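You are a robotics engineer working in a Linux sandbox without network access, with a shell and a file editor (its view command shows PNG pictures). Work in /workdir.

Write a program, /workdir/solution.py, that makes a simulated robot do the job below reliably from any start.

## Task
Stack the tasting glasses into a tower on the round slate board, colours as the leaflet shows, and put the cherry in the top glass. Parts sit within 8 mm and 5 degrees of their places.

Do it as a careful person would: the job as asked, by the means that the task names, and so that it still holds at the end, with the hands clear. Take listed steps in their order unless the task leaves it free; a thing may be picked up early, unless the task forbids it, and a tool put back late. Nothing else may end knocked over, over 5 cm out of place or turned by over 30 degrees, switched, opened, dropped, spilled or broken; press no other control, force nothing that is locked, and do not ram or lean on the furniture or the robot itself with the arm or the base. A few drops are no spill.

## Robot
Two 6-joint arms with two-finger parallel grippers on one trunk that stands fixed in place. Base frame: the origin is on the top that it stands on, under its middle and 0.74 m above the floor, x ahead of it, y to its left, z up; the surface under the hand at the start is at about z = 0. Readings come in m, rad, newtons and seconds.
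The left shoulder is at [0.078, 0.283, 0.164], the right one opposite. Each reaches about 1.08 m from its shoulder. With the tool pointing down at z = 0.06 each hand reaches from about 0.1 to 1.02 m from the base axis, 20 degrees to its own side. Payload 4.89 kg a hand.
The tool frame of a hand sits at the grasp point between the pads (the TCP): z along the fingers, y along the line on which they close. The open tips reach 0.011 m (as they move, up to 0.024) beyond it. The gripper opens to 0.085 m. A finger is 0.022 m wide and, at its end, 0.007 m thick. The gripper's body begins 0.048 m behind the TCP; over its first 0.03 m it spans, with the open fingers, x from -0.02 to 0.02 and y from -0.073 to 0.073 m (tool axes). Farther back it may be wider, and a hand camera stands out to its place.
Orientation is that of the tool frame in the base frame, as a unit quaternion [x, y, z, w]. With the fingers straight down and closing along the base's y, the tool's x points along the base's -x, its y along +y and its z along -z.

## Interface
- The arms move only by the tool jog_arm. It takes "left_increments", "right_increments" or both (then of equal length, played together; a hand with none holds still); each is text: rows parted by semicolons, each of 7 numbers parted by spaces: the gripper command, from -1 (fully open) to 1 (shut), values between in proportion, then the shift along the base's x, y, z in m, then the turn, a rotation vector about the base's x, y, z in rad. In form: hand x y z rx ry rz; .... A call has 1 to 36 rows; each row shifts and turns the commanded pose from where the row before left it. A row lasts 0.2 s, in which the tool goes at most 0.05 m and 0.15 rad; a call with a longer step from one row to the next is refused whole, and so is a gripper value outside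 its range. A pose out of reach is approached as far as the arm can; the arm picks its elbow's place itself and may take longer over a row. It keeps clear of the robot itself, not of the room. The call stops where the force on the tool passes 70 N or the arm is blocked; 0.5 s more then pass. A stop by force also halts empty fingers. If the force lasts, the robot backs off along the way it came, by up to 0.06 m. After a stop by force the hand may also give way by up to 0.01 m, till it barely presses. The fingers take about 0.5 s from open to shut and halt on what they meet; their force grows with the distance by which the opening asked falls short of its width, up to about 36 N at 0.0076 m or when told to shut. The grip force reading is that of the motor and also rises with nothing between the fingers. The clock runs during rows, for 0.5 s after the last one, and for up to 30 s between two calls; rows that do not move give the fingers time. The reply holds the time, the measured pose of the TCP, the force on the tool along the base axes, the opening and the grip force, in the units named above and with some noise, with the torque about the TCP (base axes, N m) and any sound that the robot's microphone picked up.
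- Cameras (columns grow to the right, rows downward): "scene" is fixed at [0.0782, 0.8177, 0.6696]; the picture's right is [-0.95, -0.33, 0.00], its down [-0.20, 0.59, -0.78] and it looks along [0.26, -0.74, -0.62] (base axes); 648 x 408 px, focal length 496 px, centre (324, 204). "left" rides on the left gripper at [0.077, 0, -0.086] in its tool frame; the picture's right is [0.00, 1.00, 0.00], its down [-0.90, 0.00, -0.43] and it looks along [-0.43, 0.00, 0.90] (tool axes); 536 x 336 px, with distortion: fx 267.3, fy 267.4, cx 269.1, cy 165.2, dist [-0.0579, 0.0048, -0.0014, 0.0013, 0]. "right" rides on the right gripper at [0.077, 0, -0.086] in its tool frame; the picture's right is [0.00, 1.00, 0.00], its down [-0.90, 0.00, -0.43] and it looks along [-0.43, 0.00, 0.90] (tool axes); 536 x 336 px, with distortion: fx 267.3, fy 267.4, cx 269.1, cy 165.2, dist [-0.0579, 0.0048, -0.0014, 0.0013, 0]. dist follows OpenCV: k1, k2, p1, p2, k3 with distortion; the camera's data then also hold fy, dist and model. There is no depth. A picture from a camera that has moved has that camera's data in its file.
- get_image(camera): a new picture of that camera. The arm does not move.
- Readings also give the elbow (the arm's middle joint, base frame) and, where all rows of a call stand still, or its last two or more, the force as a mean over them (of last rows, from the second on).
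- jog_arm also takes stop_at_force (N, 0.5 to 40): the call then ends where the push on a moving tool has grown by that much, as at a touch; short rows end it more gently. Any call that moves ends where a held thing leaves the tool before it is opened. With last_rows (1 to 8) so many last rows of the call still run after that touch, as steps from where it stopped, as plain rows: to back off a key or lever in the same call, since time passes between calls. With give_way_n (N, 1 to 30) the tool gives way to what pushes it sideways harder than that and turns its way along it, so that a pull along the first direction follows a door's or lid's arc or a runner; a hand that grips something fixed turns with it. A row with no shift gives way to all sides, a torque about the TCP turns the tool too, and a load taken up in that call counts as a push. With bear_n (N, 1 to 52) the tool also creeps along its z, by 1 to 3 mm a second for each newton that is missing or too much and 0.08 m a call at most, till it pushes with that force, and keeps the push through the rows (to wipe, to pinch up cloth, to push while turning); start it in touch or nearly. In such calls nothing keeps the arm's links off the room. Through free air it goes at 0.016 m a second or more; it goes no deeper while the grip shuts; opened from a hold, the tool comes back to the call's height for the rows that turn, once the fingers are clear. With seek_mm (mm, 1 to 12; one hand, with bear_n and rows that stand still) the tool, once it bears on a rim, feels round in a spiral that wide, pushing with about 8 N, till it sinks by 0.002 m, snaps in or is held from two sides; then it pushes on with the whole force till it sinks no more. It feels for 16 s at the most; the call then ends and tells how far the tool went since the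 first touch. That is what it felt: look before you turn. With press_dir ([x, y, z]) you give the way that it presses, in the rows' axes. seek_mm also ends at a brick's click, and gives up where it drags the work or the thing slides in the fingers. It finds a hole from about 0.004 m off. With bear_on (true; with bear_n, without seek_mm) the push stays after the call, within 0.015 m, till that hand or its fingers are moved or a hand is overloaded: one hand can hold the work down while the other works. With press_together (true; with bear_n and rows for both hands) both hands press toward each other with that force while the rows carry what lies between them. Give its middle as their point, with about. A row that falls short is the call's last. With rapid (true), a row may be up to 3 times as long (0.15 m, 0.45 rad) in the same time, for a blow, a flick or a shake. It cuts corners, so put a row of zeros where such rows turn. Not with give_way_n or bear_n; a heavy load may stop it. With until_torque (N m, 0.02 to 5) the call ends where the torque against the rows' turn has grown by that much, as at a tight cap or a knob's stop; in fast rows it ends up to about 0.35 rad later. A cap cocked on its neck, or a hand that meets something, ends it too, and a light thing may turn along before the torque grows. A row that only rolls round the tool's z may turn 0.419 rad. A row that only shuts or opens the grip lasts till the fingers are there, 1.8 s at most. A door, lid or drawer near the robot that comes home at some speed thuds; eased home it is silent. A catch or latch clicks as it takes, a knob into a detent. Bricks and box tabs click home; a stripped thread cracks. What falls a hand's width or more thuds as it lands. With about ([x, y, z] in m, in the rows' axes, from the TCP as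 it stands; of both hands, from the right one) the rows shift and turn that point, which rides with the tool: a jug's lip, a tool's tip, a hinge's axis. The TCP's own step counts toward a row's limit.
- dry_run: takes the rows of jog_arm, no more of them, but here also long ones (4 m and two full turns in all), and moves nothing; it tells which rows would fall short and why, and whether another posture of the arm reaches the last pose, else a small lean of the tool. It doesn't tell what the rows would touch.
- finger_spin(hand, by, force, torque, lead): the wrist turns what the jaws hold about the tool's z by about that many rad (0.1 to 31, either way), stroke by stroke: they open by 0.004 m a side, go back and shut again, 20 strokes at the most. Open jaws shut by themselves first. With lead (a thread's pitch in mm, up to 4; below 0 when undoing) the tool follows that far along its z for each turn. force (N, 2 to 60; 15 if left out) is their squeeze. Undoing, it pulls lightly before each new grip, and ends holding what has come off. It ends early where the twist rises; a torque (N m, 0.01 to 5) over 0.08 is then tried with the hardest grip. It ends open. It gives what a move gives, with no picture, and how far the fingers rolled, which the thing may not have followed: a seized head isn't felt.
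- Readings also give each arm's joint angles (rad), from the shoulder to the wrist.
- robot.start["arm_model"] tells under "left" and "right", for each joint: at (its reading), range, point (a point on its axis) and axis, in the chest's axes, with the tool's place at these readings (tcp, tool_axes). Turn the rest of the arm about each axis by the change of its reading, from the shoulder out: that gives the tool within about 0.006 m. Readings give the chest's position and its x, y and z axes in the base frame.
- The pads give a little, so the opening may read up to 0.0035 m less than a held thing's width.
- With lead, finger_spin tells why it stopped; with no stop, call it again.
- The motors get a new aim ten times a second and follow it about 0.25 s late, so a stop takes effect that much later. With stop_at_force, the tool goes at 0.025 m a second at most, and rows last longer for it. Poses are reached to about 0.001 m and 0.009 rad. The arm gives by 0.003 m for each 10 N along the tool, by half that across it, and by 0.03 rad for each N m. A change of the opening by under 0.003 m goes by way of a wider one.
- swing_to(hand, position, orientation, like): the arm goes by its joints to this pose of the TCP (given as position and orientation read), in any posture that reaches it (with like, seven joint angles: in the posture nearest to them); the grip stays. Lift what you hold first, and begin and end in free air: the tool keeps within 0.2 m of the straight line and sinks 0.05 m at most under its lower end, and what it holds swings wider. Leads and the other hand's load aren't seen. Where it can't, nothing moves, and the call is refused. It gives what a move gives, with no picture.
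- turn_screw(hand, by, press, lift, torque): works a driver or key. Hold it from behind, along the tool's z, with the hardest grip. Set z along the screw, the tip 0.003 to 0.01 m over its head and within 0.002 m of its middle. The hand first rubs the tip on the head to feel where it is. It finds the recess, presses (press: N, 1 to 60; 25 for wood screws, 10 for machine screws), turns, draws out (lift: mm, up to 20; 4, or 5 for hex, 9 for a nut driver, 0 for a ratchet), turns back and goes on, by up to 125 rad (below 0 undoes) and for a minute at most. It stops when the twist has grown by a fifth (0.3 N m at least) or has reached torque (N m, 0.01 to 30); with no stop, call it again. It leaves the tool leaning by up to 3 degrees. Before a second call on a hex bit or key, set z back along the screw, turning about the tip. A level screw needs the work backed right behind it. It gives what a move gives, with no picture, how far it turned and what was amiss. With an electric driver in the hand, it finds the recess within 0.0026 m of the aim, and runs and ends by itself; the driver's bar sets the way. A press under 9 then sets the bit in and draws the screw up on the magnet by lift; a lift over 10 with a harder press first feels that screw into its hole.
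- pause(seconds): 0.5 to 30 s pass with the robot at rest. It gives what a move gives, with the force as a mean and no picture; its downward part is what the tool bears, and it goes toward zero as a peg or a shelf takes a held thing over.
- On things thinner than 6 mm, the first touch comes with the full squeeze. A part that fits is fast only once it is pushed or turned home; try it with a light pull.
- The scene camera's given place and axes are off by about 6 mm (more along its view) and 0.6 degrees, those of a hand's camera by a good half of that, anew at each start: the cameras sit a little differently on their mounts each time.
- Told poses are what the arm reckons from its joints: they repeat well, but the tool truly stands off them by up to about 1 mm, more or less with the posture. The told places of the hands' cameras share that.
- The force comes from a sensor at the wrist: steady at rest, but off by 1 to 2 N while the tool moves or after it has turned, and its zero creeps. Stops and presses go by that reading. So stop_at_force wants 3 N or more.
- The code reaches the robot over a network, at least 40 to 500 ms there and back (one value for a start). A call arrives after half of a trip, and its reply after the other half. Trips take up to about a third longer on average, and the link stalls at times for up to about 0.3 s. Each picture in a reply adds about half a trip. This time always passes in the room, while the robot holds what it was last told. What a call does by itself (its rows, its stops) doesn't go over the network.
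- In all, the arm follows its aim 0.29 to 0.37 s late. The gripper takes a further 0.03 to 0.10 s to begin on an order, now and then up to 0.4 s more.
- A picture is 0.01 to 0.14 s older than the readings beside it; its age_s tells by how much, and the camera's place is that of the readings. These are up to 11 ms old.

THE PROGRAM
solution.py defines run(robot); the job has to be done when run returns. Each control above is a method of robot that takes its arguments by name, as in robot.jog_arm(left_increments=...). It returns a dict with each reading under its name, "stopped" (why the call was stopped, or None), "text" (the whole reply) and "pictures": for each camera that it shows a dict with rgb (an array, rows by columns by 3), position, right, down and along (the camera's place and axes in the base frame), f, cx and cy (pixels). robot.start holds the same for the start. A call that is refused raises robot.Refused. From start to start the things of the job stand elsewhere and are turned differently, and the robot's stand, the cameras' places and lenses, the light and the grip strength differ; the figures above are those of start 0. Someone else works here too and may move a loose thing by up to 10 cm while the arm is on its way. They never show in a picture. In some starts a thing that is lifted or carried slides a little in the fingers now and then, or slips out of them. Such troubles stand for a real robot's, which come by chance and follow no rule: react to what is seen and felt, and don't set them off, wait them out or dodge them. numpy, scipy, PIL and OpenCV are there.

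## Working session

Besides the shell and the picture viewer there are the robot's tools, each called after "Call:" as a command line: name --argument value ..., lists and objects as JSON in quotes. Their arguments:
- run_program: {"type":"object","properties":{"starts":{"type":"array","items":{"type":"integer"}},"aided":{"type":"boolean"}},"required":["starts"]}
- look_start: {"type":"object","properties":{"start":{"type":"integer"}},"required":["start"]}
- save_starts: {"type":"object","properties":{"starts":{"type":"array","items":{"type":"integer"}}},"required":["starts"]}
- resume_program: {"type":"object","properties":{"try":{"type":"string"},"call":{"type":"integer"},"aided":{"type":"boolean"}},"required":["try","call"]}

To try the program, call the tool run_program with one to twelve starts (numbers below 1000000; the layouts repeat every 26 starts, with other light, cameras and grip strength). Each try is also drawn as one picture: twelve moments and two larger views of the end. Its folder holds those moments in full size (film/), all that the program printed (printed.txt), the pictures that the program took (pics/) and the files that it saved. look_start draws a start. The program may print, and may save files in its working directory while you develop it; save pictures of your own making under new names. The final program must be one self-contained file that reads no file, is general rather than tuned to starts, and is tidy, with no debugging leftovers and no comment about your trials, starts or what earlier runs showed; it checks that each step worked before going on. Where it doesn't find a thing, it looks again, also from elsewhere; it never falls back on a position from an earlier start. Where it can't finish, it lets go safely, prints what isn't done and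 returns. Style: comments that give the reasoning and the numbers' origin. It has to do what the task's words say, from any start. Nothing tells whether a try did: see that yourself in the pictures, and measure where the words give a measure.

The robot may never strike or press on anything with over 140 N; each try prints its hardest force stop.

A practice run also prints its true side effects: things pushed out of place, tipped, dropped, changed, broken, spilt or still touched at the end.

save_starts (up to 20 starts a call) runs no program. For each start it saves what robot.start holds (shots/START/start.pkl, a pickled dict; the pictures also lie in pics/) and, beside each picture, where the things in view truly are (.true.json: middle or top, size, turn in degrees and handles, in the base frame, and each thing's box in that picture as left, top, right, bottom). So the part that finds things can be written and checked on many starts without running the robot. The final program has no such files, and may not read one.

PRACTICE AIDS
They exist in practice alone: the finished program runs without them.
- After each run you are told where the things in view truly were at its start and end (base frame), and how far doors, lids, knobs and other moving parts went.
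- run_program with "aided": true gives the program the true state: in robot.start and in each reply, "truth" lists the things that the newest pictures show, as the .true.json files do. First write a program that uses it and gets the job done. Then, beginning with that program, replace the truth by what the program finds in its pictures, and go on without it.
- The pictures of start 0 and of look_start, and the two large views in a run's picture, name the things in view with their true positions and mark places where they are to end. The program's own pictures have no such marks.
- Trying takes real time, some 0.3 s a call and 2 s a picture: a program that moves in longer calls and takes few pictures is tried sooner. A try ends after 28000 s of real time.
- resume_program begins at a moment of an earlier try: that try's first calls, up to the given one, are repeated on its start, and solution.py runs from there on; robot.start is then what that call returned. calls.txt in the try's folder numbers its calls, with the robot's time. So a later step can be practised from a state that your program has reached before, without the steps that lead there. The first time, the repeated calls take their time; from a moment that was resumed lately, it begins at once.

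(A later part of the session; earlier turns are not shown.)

```bash
cd /workdir; cp solution.py my/sol_018.py; grep -E "resid|calibrate|bearings" runs/018_start14/log.txt | tr '\n' ';'; echo; grep -h resid runs/01[168]*/log.txt | tr -d 'resid\n'; echo; grep -B7 -m1 "stand [0-9]* 8" runs/018_start12/log.txt | cut -c1-180;  grep -B8 -A14 -m1 "Looking" runs/018_start2/log.txt | cut -c1-180 | grep -v "stand [0-9]* [0-8]"; grep -B8 -A12 -m1 "Looking" runs/018_start22/log.txt | cut -c1-180
```

```text
 resid 0.00117;calibrate 8 False; resid 0.00103;calibrate 8 False; resid 0.00105;calibrate 8 False; resid 0.00108;calibrate 8 False; resid 0.00106;calibrate 8 False; resid 0.00097;calibrate 8 True;bearings [0.2876 0.0164 0.0045] 3.6 [0.478  0.0235 0.    ] 1.32 [-0.635  0.66 ] [array([ 1.7, -2.3, -1.3,  0.3, -1.3, -3.8]), array([-0.4,  0.4,  1. , -9.5,  5.2,  1.3])];
  0.00067  0.00045  0.0004  0.00061  0.00038  0.00049  0.00048  0.00044  0.00041  0.00047  0.00054  0.00042  0.00059  0.00056  0.00055  0.00083  0.00076  0.00117  0.00103  0.00105  0.00108  0.00106  0.00097  0.00066  0.00078  0.00041  0.00038  0.00037  0.00038  0.00064  0.00067
reach 230 437.1 glass/green [ 0.353  -0.3905  0.03  ] ax[0. 0. 1.] s0.90 n4.4 ('right', array([0.26, 0.  ]), array([0.279, 0.084, 0.116, 0.262, 0.   ]))
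  refit 231 1.3
  refit 233 0.4
  fingers 0.04 0.0513 [ 0.3536 -0.3919  0.048   0.2668  0.0003] [ 0.2 -0.3  1.5]
  load 239 glass/green [-0.0051  0.      0.0212] ax[-0.  0. -1.] s0.00 n0.0 0.66 0.0513
  fit 239 board/None [0.2469 0.1017 0.0045] ax[0. 0. 1.] s0.75 n0.6 1.1
  fingers 0.064 0.0638 [ 0.2738  0.0829  0.1167  0.2648 -0.0015] [ 0.4 -0.3  0.6]
  stand 245 8 glass/green [0.2744 0.0816 0.099 ] ax[0. 0. 1.] s0.75 n0.7 off 4.8
reach 273 458.9 glass/red [0.2234 0.3949 0.03  ] ax[0. 0. 1.] s0.90 n4.5 ('left', array([-0.52, -0.75]), array([ 0.267,  0.031,  0.179, -0.524, -0.75 ]))
  refit 274 1.3
  refit 276 2.0
  fingers 0.04 0.0512 [ 0.2162  0.4004  0.0507 -0.5192 -0.7538] [ 0.1 -1.1  0.6]
  load 282 glass/red [-0.0384  0.      0.0345] ax[ 0.69 -0.   -0.72] s0.00 n0.0 0.71 0.0512
  fit 282 board/None [0.2743 0.0274 0.0045] ax[0. 0. 1.] s0.63 n0.3 0.5
  fingers 0.064 0.0648 [ 0.2705  0.0293  0.1795 -0.5255 -0.7495] [ 0.  -0.3  0.3]
  stand 289 9 glass/red [0.2801 0.0244 0.159 ] ax[0. 0. 1.] s0.79 n0.8 off 6.3
Looking again: the red glass stands off its place
  fit 301 board/None [0.2743 0.0271 0.0045] ax[0. 0. 1.] s0.94 n4.0 0.3
  stand 301 9 glass/red [0.2796 0.0239 0.159 ] ax[0. 0. 1.] s0.88 n2.7 off 6.0
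survey 3 (2, array([0.2705, 0.0292, 0.2545]), 0.2) call 310 t 524.9
reach 317 533.9 cherry/red [ 0.1785 -0.1565  0.01  ] ax[0. 0. 1.] s0.95 n5.3 ('right', array([-0.52,  0.25]), array([ 0.28 ,  0.024,  0.215, -0.524,  0.   ]))
  fit 318 cherry/None [ 0.1785 -0.1567  0.01  ] ax[0. 0. 1.] s0.86 n1.0 0.3
reach 172 299.0 glass/clear [0.2055 0.3095 0.03  ] ax[0. 0. 1.] s0.70 n5.1 ('right', array([2.09, 0.  ]), array([0.274, 0.172, 0.056, 2.094, 0.   ]))
  refit 173 0.7
  refit 175 0.4
  fingers 0.04 0.0514 [ 0.2068  0.3101  0.0474 -4.1844 -0.001 ] [-0.3  0.6  0.8]
  load 181 glass/clear [-0.0012  0.      0.0176] ax[ 0.01  0.   -1.  ] s0.00 n0.0 0.59 0.0511
  fit 181 board/None [0.3112 0.1103 0.0045] ax[0. 0. 1.] s0.72 n0.5 0.8
  fingers 0.064 0.064 [ 0.2744  0.1715  0.0563 -4.1844  0.    ] [-0.4  0.1 -0.1]
  stand 188 4 glass/clear [0.2743 0.1723 0.039 ] ax[0. 0. 1.] s0.50 n0.8 off 0.0
Looking again: the clear glass does not stand where it was put
  fit 202 board/None [0.3102 0.111  0.0045] ax[0. 0. 1.] s0.92 n4.0 0.6
  stand 202 9 glass/clear [0.3025 0.1245 0.159 ] ax[0. 0. 1.] s0.18 n2.7 off 16.1
  stand 202 8 glass/clear [0.2857 0.0702 0.099 ] ax[0. 0. 1.] s0.15 n2.9 off 11.6
  stand 202 7 glass/clear [0.2796 0.1469 0.099 ] ax[0. 0. 1.] s0.17 n2.8 off 13.9
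  stand 202 6 glass/blue [0.332  0.1245 0.099 ] ax[0. 0. 1.] s0.19 n2.6 off 19.8
  stand 202 5 glass/clear [0.2758 0.0501 0.039 ] ax[0. 0. 1.] s0.75 n2.5 off 1.9
  stand 202 4 glass/clear [0.2745 0.1718 0.039 ] ax[0. 0. 1.] s0.77 n2.3 off 0.6
  stand 202 3 glass/clear [0.3745 0.1094 0.039 ] ax[0. 0. 1.] s0.22 n2.6 off 7.6
  stand 202 2 glass/blue [0.3277 0.1426 0.039 ] ax[0. 0. 1.] s0.91 n2.0 off 1.1
  stand 202 1 glass/blue [0.3285 0.0796 0.039 ] ax[0. 0. 1.] s0.91 n2.2 off 0.0
  stand 202 0 glass/blue [0.2759 0.1116 0.039 ] ax[0. 0. 1.] s0.90 n1.9 off 1.8
survey 4 (2, array([0.2747, 0.1716, 0.1312]), 0.2) call 216 t 367.8
```

```bash
cd /workdir && wc -l src/*.py && cat dev/build.sh dev/ed.py dev/sum.sh
```

```text
  173 src/10_model.py
  303 src/20_arm.py
  509 src/30_vision.py
  137 src/40_plan.py
  112 src/45_look.py
  243 src/50_hand.py
  305 src/60_job.py
 1782 total
#!/bin/bash
# usage: dev/build.sh [hook ...]   (no hook = final program)
cd /workdir; cat src/*.py > solution.py; for h in "$@"; do cat dev/hook_$h.py >> solution.py; done; python3 -c "exec(open('solution.py').read())" && wc -l solution.py
def sub(f,a,b):
    f='/workdir/src/'+[x for x in __import__('os').listdir('/workdir/src') if x.startswith(str(f))][0] if isinstance(f,int) else f
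    s=open(f).read(); assert s.count(a)==1,(f,a,s.count(a)); open(f,'w').write(s.replace(a,b))
#!/bin/bash
# compact summary of run folders with this prefix
for d in $(ls -d /workdir/runs/$1*); do echo "== $(basename $d)"; grep -E "STOP|Looking again|Not done|tower stands|Traceback|Error|could not|calibrate . False|colours None" $d/log.txt | cut -c1-150 | uniq -c | sed 's/^ *//' | head -${2:-14}
awk '/found/{for(i=1;i<=NF;i++) if($i ~ /^s0/){v=substr($i,2)+0; if(v<0.64) print "  weak:" $0}}' $d/log.txt | head -5
tail -13 $d/log.txt | awk '/stand [0-9]/{printf "%s(%s) ", $NF, $(NF-3)} END{print ""}'; done
```

```bash
cd /workdir && cat src/10_model.py src/20_arm.py
```

```text
import itertools

import cv2
import numpy as np
from scipy import ndimage
from scipy.optimize import least_squares, linear_sum_assignment
from scipy.spatial.transform import Rotation

UP = np.array([0.0, 0.0, 1.0])

# ---------------------------------------------------------------------------
# The things of the job (metres; sizes as measured on the things themselves)
# ---------------------------------------------------------------------------

GLASS_HEIGHT, RIM_RADIUS, FOOT_RADIUS, WALL = 0.060, 0.026, 0.021, 0.0023
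TAPER = np.arctan2(RIM_RADIUS - FOOT_RADIUS, GLASS_HEIGHT)    # also the rise of a lying glass's axis
LYING_HEIGHT = (RIM_RADIUS + FOOT_RADIUS) / 2 * np.cos(TAPER)    # of its middle
GLASS_FLOOR = 0.009     # thickness of its base
BOARD_RADIUS, BOARD_TOP = 0.117, 0.009
RING_RADIUS, RING_PITCH = 0.024, 0.062    # the six white rings on the slate
CHERRY_RADIUS, CHERRY_HEIGHT = 0.0115, 0.020
LEAFLET_WIDTH, LEAFLET_DEPTH, LEAFLET_TOP = 0.420, 0.193, 0.265
STEP_ICONS = np.array([[0.463, 0.125], [0.703, 0.125], [0.942, 0.125], [0.224, 0.567]])    # shares of the page
TABLE_X, TABLE_Y = (-0.09, 0.73), (-0.85, 0.85)    # the table's side edges are looked for within TABLE_Y
COLOURS = ("blue", "clear", "green", "red")

# Every round thing is a cut cone: radius at the foot, radius at the top, height.
SHAPES = {
    "glass": (FOOT_RADIUS, RIM_RADIUS, GLASS_HEIGHT),
    "cherry": (CHERRY_RADIUS, CHERRY_RADIUS, CHERRY_HEIGHT),
    "dish": (0.030, 0.043, 0.013),
    "board": (BOARD_RADIUS, BOARD_RADIUS, BOARD_TOP),
}


def unit(v):
    return v / np.maximum(np.linalg.norm(v, axis=-1, keepdims=True), 1e-12)


def wrap(angle):
    return (angle + np.pi) % (2 * np.pi) - np.pi


def level(angle):
    """The horizontal unit vector(s) with this bearing."""
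    angle = np.asarray(angle, float)
    return np.stack([np.cos(angle), np.sin(angle), np.zeros_like(angle)], -1)


def bearing(v):
    return np.arctan2(v[..., 1], v[..., 0])


def apart(a, b):
    """Distance as seen from above."""
    return np.linalg.norm(np.asarray(a)[..., :2] - np.asarray(b)[..., :2], axis=-1)


class Thing:
    """A round thing. Its axis runs from the foot to the mouth."""

    def __init__(self, kind, middle, axis=UP, colour=None):
        self.kind, self.colour = kind, colour
        self.middle, self.axis = np.array(middle, float), np.array(axis, float)

    def distance(self, points):
        """How far points are from its surface; negative inside."""
        foot, top, height = SHAPES[self.kind]
        offset = points - self.middle
        along = offset @ self.axis
        across = np.sqrt(np.maximum((offset ** 2).sum(-1) - along ** 2, 0))
        side = across - (foot + (top - foot) * np.clip(along / height + 0.5, 0, 1))
        end = np.abs(along) - height / 2
        outside = np.hypot(np.maximum(side, 0), np.maximum(end, 0))
        return outside + np.minimum(np.maximum(side, end), 0)

    def corners(self):
        """Points round both ends; their hull is the thing."""
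        foot, top, height = SHAPES[self.kind]
        first = unit(np.cross(self.axis, np.eye(3)[np.abs(self.axis).argmin()]))
        ring = level(np.arange(24) * np.pi / 12) @ [first, np.cross(self.axis, first), self.axis]
        return self.middle + np.vstack([top * ring + self.axis * height / 2, foot * ring - self.axis * height / 2])


class Board(Thing):
    """The slate. `turn` is the bearing of one corner ring from its middle."""

    def __init__(self, x, y, turn):
        super().__init__("board", [x, y, BOARD_TOP / 2])
        self.turn = turn

    def places(self):
        """The middles of the ten glasses, in the leaflet's order: the three inner
        rings, the three corners, the three hollows between them, the top."""
        corners = level(self.turn + np.arange(3) * 2 * np.pi / 3) * RING_PITCH / np.sqrt(3)
        tier = UP * GLASS_HEIGHT
        offsets = np.vstack([-corners, 2 * corners, corners + tier, 2 * tier])
        return self.middle + UP * (BOARD_TOP + GLASS_HEIGHT) / 2 + offsets

    def rings(self):
        return self.places()[:6] - UP * GLASS_HEIGHT / 2


class Leaflet:
    """An A3 sheet that leans back on a stand. `foot` is the middle of its lower
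    edge and `turn` the bearing in which it leans away from the reader."""

    LENGTH, SLOPE = 0.297, np.radians(62)

    def __init__(self, x, y, turn):
        self.foot, self.turn = np.array([x, y, 0.0]), turn
        self.back, self.right = level(turn), level(turn - np.pi / 2)
        self.rise = self.back * np.cos(self.SLOPE) + UP * np.sin(self.SLOPE)

    def point(self, across, down):
        """The point at these shares of the page, counted from its top left corner."""
        across, down = np.asarray(across, float)[..., None], np.asarray(down, float)[..., None]
        return (self.foot + self.right * (across - 0.5) * LEAFLET_WIDTH
                + self.rise * (1 - down) * self.LENGTH)

    def corners(self):
        """Points along the edges of sheet and stand."""
        run = np.linspace(0, 1, 9)
        return np.vstack([self.point(run, 0 * run), self.point(run, 0 * run + 1),
                          self.point(run, 0 * run + 1) + self.back * LEAFLET_DEPTH])

    def distance(self, points):
        offset = points - self.foot
        depth = offset @ self.back
        profile = np.max([offset @ np.cross(self.right, self.rise), -depth,
                          depth - LEAFLET_DEPTH, offset[..., 2] - LEAFLET_TOP], axis=0)
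        side = np.abs(offset @ self.right) - LEAFLET_WIDTH / 2
        outside = np.hypot(np.maximum(profile, 0), np.maximum(side, 0))
        return outside + np.minimum(np.maximum(profile, side), 0)


class Wall:
    """The wall behind the table."""

    def __init__(self, x):
        self.x = x

    def distance(self, points):
        return self.x - points[..., 0]


class Table:
    """What is known of the things on the table."""

    def __init__(self):
        self.board = None
        self.leaflet = None
        self.things = []
        self.sides = TABLE_Y    # its right and left edge

    def wall(self):
        """The wall, as near as it can be: a little behind the leaflet's stand or, until
        that is found, just beyond where the hands start."""
        return Wall(0.68 if self.leaflet is None else self.leaflet.corners()[:, 0].max() + 0.035)

    def solids(self):
        return [s for s in (self.wall(), self.board, self.leaflet, *self.things) if s is not None]

    def holds(self, places, inset):
        """Whether places are on the table top, this far in from its edges."""
        x, y = places[..., 0], places[..., 1]
        return np.min([x - TABLE_X[0], self.wall().x - x, y - self.sides[0], self.sides[1] - y], axis=0) > inset

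    def ground(self, places):
        """The height of what a loose thing would rest on there."""
        return np.where(apart(places, self.board.middle) < BOARD_RADIUS, BOARD_TOP, 0.0)


# ---------------------------------------------------------------------------
# The robot's body
#
# A pose of a hand is [x, y, z, yaw, tilt]; the fingers always close along a
# horizontal line. At tilt 0 they point down and the camera looks toward the
# bearing `yaw`. A positive tilt swings the finger tips toward that bearing,
# which puts the camera on the low side.
# ---------------------------------------------------------------------------

FULLY_OPEN = 0.085
LONGEST_SLIDE = 0.028   # a gripped rim has this much pad below it
CAMERA_IN_TOOL, CAMERA_PITCH = np.array([0.077, 0.0, -0.086]), 0.446   # from the data sheet


def tool_axes(poses):
    """The tool's x, y and z axes as the columns of a matrix, for one or many poses."""
    poses = np.asarray(poses, float)
    ahead, tilt = level(poses[..., 3]), poses[..., 4, None]
    return np.stack([-ahead * np.cos(tilt) - UP * np.sin(tilt),
                     level(poses[..., 3] + np.pi / 2),
                     ahead * np.sin(tilt) - UP * np.cos(tilt)], -1)


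def pose_at(point, yaw, tilt=0.0):
    return np.array([*point, yaw, tilt], float)


def shifted(pose, shift):
    moved = np.array(pose, float)
    moved[..., :3] += shift
    return moved


def at_height(pose, z):
    moved = np.array(pose, float)
    moved[..., 2] = z
    return moved


def tip_reach(opening):
    """How far the finger tips stand beyond the TCP; the linkage pushes them out as it shuts."""
    return np.interp(opening, [0.0, 0.025, 0.05, 0.07, FULLY_OPEN], [0.024, 0.0238, 0.021, 0.0165, 0.011])


class Balls:
    """A solid as a cluster of balls. Centres are (..., ball, 3); `margins` is the
    room that each ball is to keep from everything else."""

    def __init__(self, centres, radii, margins):
        self.centres, self.radii, self.margins = centres, radii, margins

    @classmethod
    def rod(cls, a, b, radius, count, margin=0.012):
        a, b = np.broadcast_arrays(np.asarray(a, float), np.asarray(b, float))
        centres = a[..., None, :] + (b - a)[..., None, :] * np.linspace(0, 1, count)[:, None]
        return cls(centres, np.full(count, radius), np.full(count, margin))

    def __add__(self, other):
        return type(self)(np.concatenate([self.centres, other.centres], -2),
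                          np.r_[self.radii, other.radii], np.r_[self.margins, other.margins])

    def carried(self, poses):
        """These balls, given in the tool's frame, at each of the poses."""
        centres = poses[:, None, :3] + self.centres @ tool_axes(poses).transpose(0, 2, 1)
        return Balls(centres, self.radii, self.margins)

    def distance(self, points):
        square = ((points ** 2).sum(-1)[..., None] + (self.centres ** 2).sum(-1)[..., None, :]
                  - 2 * points @ np.swapaxes(self.centres, -1, -2))
        return (np.sqrt(np.maximum(square, 0)) - self.radii).min(-1)

    def room(self, obstacle):
        """The least distance to the obstacle beyond the margins."""
        return (obstacle.distance(self.centres) - self.radii - self.margins).min(-1)


class Limb(Balls):
    """A part of an arm."""


def guarded(room):
    """Room between two limbs. The controller halts them 1 to 2.5 cm apart, so it counts for less."""
    return (room - 0.008) * 0.3


# The camera mast between the arms: foot, bracket, and the pole that leans backward.
MAST = (Balls.rod([0, 0, 0.015], [0, 0, 0.04], 0.052, 2)
        + Balls.rod([0.05, 0, 0.1], [-0.09, 0, 0.1], 0.032, 6)
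        + Balls.rod([0, 0, 0.1], [-0.16, 0, 0.78], 0.028, 20))


def hand_balls(opening):
    """Gripper, fingers and camera in the tool's frame (data sheet and side views of the hand)."""
    balls = (Balls.rod([0, 0, -0.14], [0, 0, -0.085], 0.041, 3, 0.006)
             + Balls.rod([0.045, 0, -0.125], [0.082, 0, -0.1], 0.036, 2, 0.008))
    tip = tip_reach(opening)
    for side in (-1, 1):
        pad, knuckle = side * opening / 2, side * (opening / 2 + 0.015)
        balls += Balls.rod([0, knuckle, tip - 0.048], [0, side * 0.058, -0.066], 0.02, 3, 0.003)
        for x in (-0.006, 0.006):
            balls += Balls.rod([x, pad + side * 0.007, tip - 0.012],
                               [x, pad + side * 0.007, tip - 0.034], 0.0075, 3, 0.002)
            balls += Balls.rod([x, pad + side * 0.0035, tip - 0.005], 0, 0.0055, 1, 0.002)
    return balls


class Arm:
    """One arm's shape and inverse kinematics, in the posture that it starts in:
    elbow up, the shoulder's offset toward the other arm, the wrist's link forward."""

    def __init__(self, name, start):
        model = start["arm_model"][name]
        self.name, self.side = name, 1 if name == "left" else -1
        base, shoulder, _, elbow, forearm_end, corner, _ = np.array(model["point"])
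        inward = -self.side * np.array(model["axis"][1])

        def length(v):
            return np.linalg.norm(v - inward * (v @ inward))

        self.base = base + start["chest position"]
        self.upper, self.fore = length(elbow - shoulder), length(forearm_end - elbow)
        self.offset = (corner - base) @ inward
        self.link = abs((model["tcp"] - corner) @ model["axis"][5])
        self.hand = np.linalg.norm(np.cross(model["tcp"] - corner, model["axis"][5]))
        self.limits = np.array(model["range"])[[0, 1, 3, 4, 5, 6]] + [0.08, -0.08]
        # Also keep off the stretched elbow and the straight wrist, where joints race.
        self.limits[2, 0], self.limits[4] = 0.3, [0.45, np.pi - 0.45]
        self.column = (Limb.rod(self.base * [1, 1, 0.1], self.base * [1, 1, 0.3], 0.078, 2)
                       + Limb.rod(self.base - 0.07 * UP, self.base + 0.02 * UP, 0.066, 3))
        self.asked = FULLY_OPEN     # the opening last asked of the fingers
        self.load = None            # what they hold, as a Thing in the tool's frame
        self.gripped = None         # the same as it was first gripped, before any sliding
        self.mount = np.zeros(6)    # shift and turn of the camera off its told place
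        self.read(start)

    def read(self, reply):
        self.rotation = Rotation.from_quat(reply[self.name + "_orientation"])
        _, y, z = self.rotation.as_matrix().T
        yaw = bearing(y) - np.pi / 2
        self.pose = pose_at(reply[self.name + "_position"], yaw, np.arctan2(z @ level(yaw), -z[2]))
        self.width = reply[self.name + "_width"]
        self.force = np.array(reply[self.name + "_wrist_force"])

    def heading(self, poses):
        """The bearing of the upright plane in which the arm folds."""
        wrist = poses[..., :3] - self.hand * tool_axes(poses)[..., 2]
        spread = np.maximum(apart(wrist, self.base), self.offset)
        return wrap(bearing(wrist - self.base) + self.side * np.arcsin(self.offset / spread))

    def unwound(self, poses):
        """The poses with their yaw counted from the middle of the last joint's range,
        so that going from one to another never crosses that joint's stop."""
        poses = np.array(poses, float)
        heading = self.heading(poses)
        poses[..., 3] = heading + wrap(poses[..., 3] - heading)
        return poses

    def posture(self, poses):
        """For each pose: how far the joints are from their limits (a radian counts as
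        0.15 m of room), and upper arm, forearm and wrist as balls."""
        axes = tool_axes(poses)
        x, z = axes[..., 0], axes[..., 2]
        wrist = poses[:, :3] - self.hand * z
        heading = self.heading(poses)
        ahead, inward = level(heading), level(heading - self.side * np.pi / 2)
        link = unit(self.side * np.cross(inward, z))
        corner = wrist - self.link * link
        out, up = ((corner - self.base) * ahead).sum(1), corner[:, 2] - self.base[2]
        bend = np.arccos(np.clip((out ** 2 + up ** 2 - self.upper ** 2 - self.fore ** 2)
                                 / (2 * self.upper * self.fore), -1, 1))
        lean = np.arctan2(out, up) - np.arctan2(self.fore * np.sin(bend), self.upper + self.fore * np.cos(bend))
        joints = np.stack([-self.side * heading, lean, bend,
                           lean + bend + np.arctan2(link[:, 2], (link * ahead).sum(1)),
                           np.arccos((inward * z).sum(1)),
                           np.arctan2((np.cross(link, x) * z).sum(1), -(link * x).sum(1))], 1)
        slack = 0.15 * np.minimum(joints - self.limits[:, 0], self.limits[:, 1] - joints).min(1)
        slack = np.minimum(slack, apart(wrist, self.base) - self.offset - 0.04)   # nearer in, the first joint races
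        elbow = self.base + self.upper * (ahead * np.sin(lean)[:, None] + UP * np.cos(lean)[:, None])
        forearm_end = corner - self.offset * inward
        # Radii of the tubes and joint housings, with a little for the gaps between balls.
        upper = (Balls.rod(self.base + 0.05 * inward, self.base + 0.155 * inward, 0.062, 5, 0.0)
                 + Balls.rod(self.base + 0.138 * inward, elbow + 0.138 * inward, 0.056, 9, 0.008)
                 + Balls.rod(elbow + 0.15 * inward, elbow + 0.02 * inward, 0.064, 4))
        fore = Balls.rod(elbow + 0.007 * inward, forearm_end, 0.046, 9)
        head = (Balls.rod(forearm_end - 0.012 * inward, corner - 0.045 * inward, 0.046, 3)
                + Balls.rod(corner - 0.02 * link, wrist - 0.04 * link, 0.046, 3)
                + Balls.rod(wrist - 0.02 * z, wrist + 0.07 * z, 0.046, 3))
        return slack, upper, fore, head

    def body(self, pose=None):
        """The whole moving arm at one pose, by default where it stands."""
        poses = np.array([self.pose if pose is None else pose])
        _, upper, fore, head = self.posture(poses)
        balls = upper + fore + head + hand_balls(self.width).carried(poses)
        return Limb(balls.centres[0], balls.radii, balls.margins)

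    def room(self, poses, obstacles, opening, load=None, alone=True):
        """The room left at each pose; negative where something is too near or out of reach.
        Without `alone`, only the obstacles count, not the arm itself or the table."""
        poses = np.atleast_2d(poses)
        slack, upper, fore, head = self.posture(poses)
        hand = hand_balls(opening).carried(poses)
        bare = fore + head + hand
        if load is not None and load.kind == "glass":
            # A glass is given room for sliding down as far as it can without falling out.
            hand += Balls.rod(load.middle - (0.012 + LONGEST_SLIDE) * load.axis, load.middle + 0.02 * load.axis,
                              RIM_RADIUS - 0.001, 5, 0.002).carried(poses)
        outer, whole = head + hand, upper + fore + head + hand
        rooms = [guarded(whole.room(o)) if isinstance(o, Limb) else whole.room(o) for o in obstacles]
        if alone:
            # The fingers, the only thin parts, may come right down to the table.
            above = (bare.centres[..., 2] - bare.radii - bare.margins * (bare.radii > 0.01)).min(1)
            rooms += [slack, np.where(above > 0, 1, above - 0.002), hand.room(fore),
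                      guarded(outer.room(self.column)), guarded(outer.room(upper))]
        return np.min(rooms, axis=0)


# ---------------------------------------------------------------------------
# Moving
# ---------------------------------------------------------------------------

# Metres per row of 0.2 s; the controller takes 0.05 m and 0.15 rad at most.
BRISK, CAREFUL, LIFTING, SLOW, FEELING, CREEP = 0.045, 0.03, 0.02, 0.012, 0.005, 0.001
TURN_STEP = 0.135


def trace(waypoints, step):
    """Poses, one per row, along straight legs that each start and end softly."""
    poses = [np.array([waypoints[0]], float)]
    for a, b in zip(waypoints, waypoints[1:]):
        rows = max(np.linalg.norm(b[:3] - a[:3]) / step, np.linalg.norm(b[3:] - a[3:]) / TURN_STEP)
        if rows < 1e-6:
            continue
        speeds = np.r_[0.4, np.ones(int(np.ceil(max(rows - 0.8, 0)))), 0.4]
        poses.append(a + (b - a) * (np.cumsum(speeds) / speeds.sum())[:, None])
    return np.vstack(poses)


def rows_for(arm, poses):
    """The rows of jog_arm that lead from where the arm stands through the poses."""
    rotations = Rotation.concatenate([arm.rotation, Rotation.from_matrix(tool_axes(poses))])
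    turns = (rotations[1:] * rotations[:-1].inv()).as_rotvec()
    shifts = np.diff(np.vstack([arm.pose[:3], poses[:, :3]]), axis=0)
    return np.hstack([shifts, turns])


def increments(arm, rows):
    command = 1 - 2 * arm.asked / FULLY_OPEN
    return {arm.name + "_increments": ";".join(" ".join(f"{v:.6f}" for v in (command, *row)) for row in rows)}


class Trouble(Exception):
    """A step did not work out; the job looks again and tries anew."""


class Body:
    """Both arms, and the calls that move them."""

    def __init__(self, robot):
        self.robot = robot
        self.arms = [Arm("left", robot.start), Arm("right", robot.start)]
        # The fixed camera may stand within an arm's reach.
        self.fixtures = MAST + Balls.rod(robot.start["pictures"]["scene"]["position"], 0, 0.09, 1)

    def other(self, arm):
        return self.arms[1 - self.arms.index(arm)]

    def accepts(self, arm, waypoints):
        """Whether the controller would take the arm through these waypoints."""
        poses = trace(arm.unwound([arm.pose, *waypoints]), BRISK)
        corner = np.linalg.norm(poses[:, None, :3] - np.array(waypoints)[:, :3], axis=2).min(1) < 1e-6
        keep = np.arange(len(poses)) % (len(poses) // 20 + 1) == 0
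        keep |= corner & ~(np.roll(corner, 1) & np.roll(corner, -1))
        try:
            reply = self.robot.dry_run(**increments(arm, rows_for(arm, poses[keep])))
        except self.robot.Refused:
            return False
        return "short" not in reply["text"]

    def jog(self, arm, rows, **options):
        """Play rows, 36 to a call. Returns why the arm stopped early, or None."""
        for first in range(0, len(rows), 36):
            try:
                reply = self.robot.jog_arm(**increments(arm, rows[first:first + 36]), **options)
            except self.robot.Refused as refusal:
                raise Trouble(f"a move was refused: {refusal}") from refusal
            for each in self.arms:
                each.read(reply)
            if reply["stopped"]:
                return reply["stopped"]
        return None

    def follow(self, arm, waypoints, step=BRISK, **options):
        poses = trace(arm.unwound([arm.pose, *waypoints]), step)
        # The last pose twice: the arm lags 0.3 s and has to be at rest for a picture.
        return self.jog(arm, rows_for(arm, np.vstack([poses[1:], poses[-1:]])), **options)

    def set_fingers(self, arm, opening, rows=1):
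        """Bring the fingers to an opening, in several stages if it is to be gentle."""
        for arm.asked in np.linspace(arm.asked, opening, rows + 1)[1:]:
            self.jog(arm, np.zeros((1, 6)))
```

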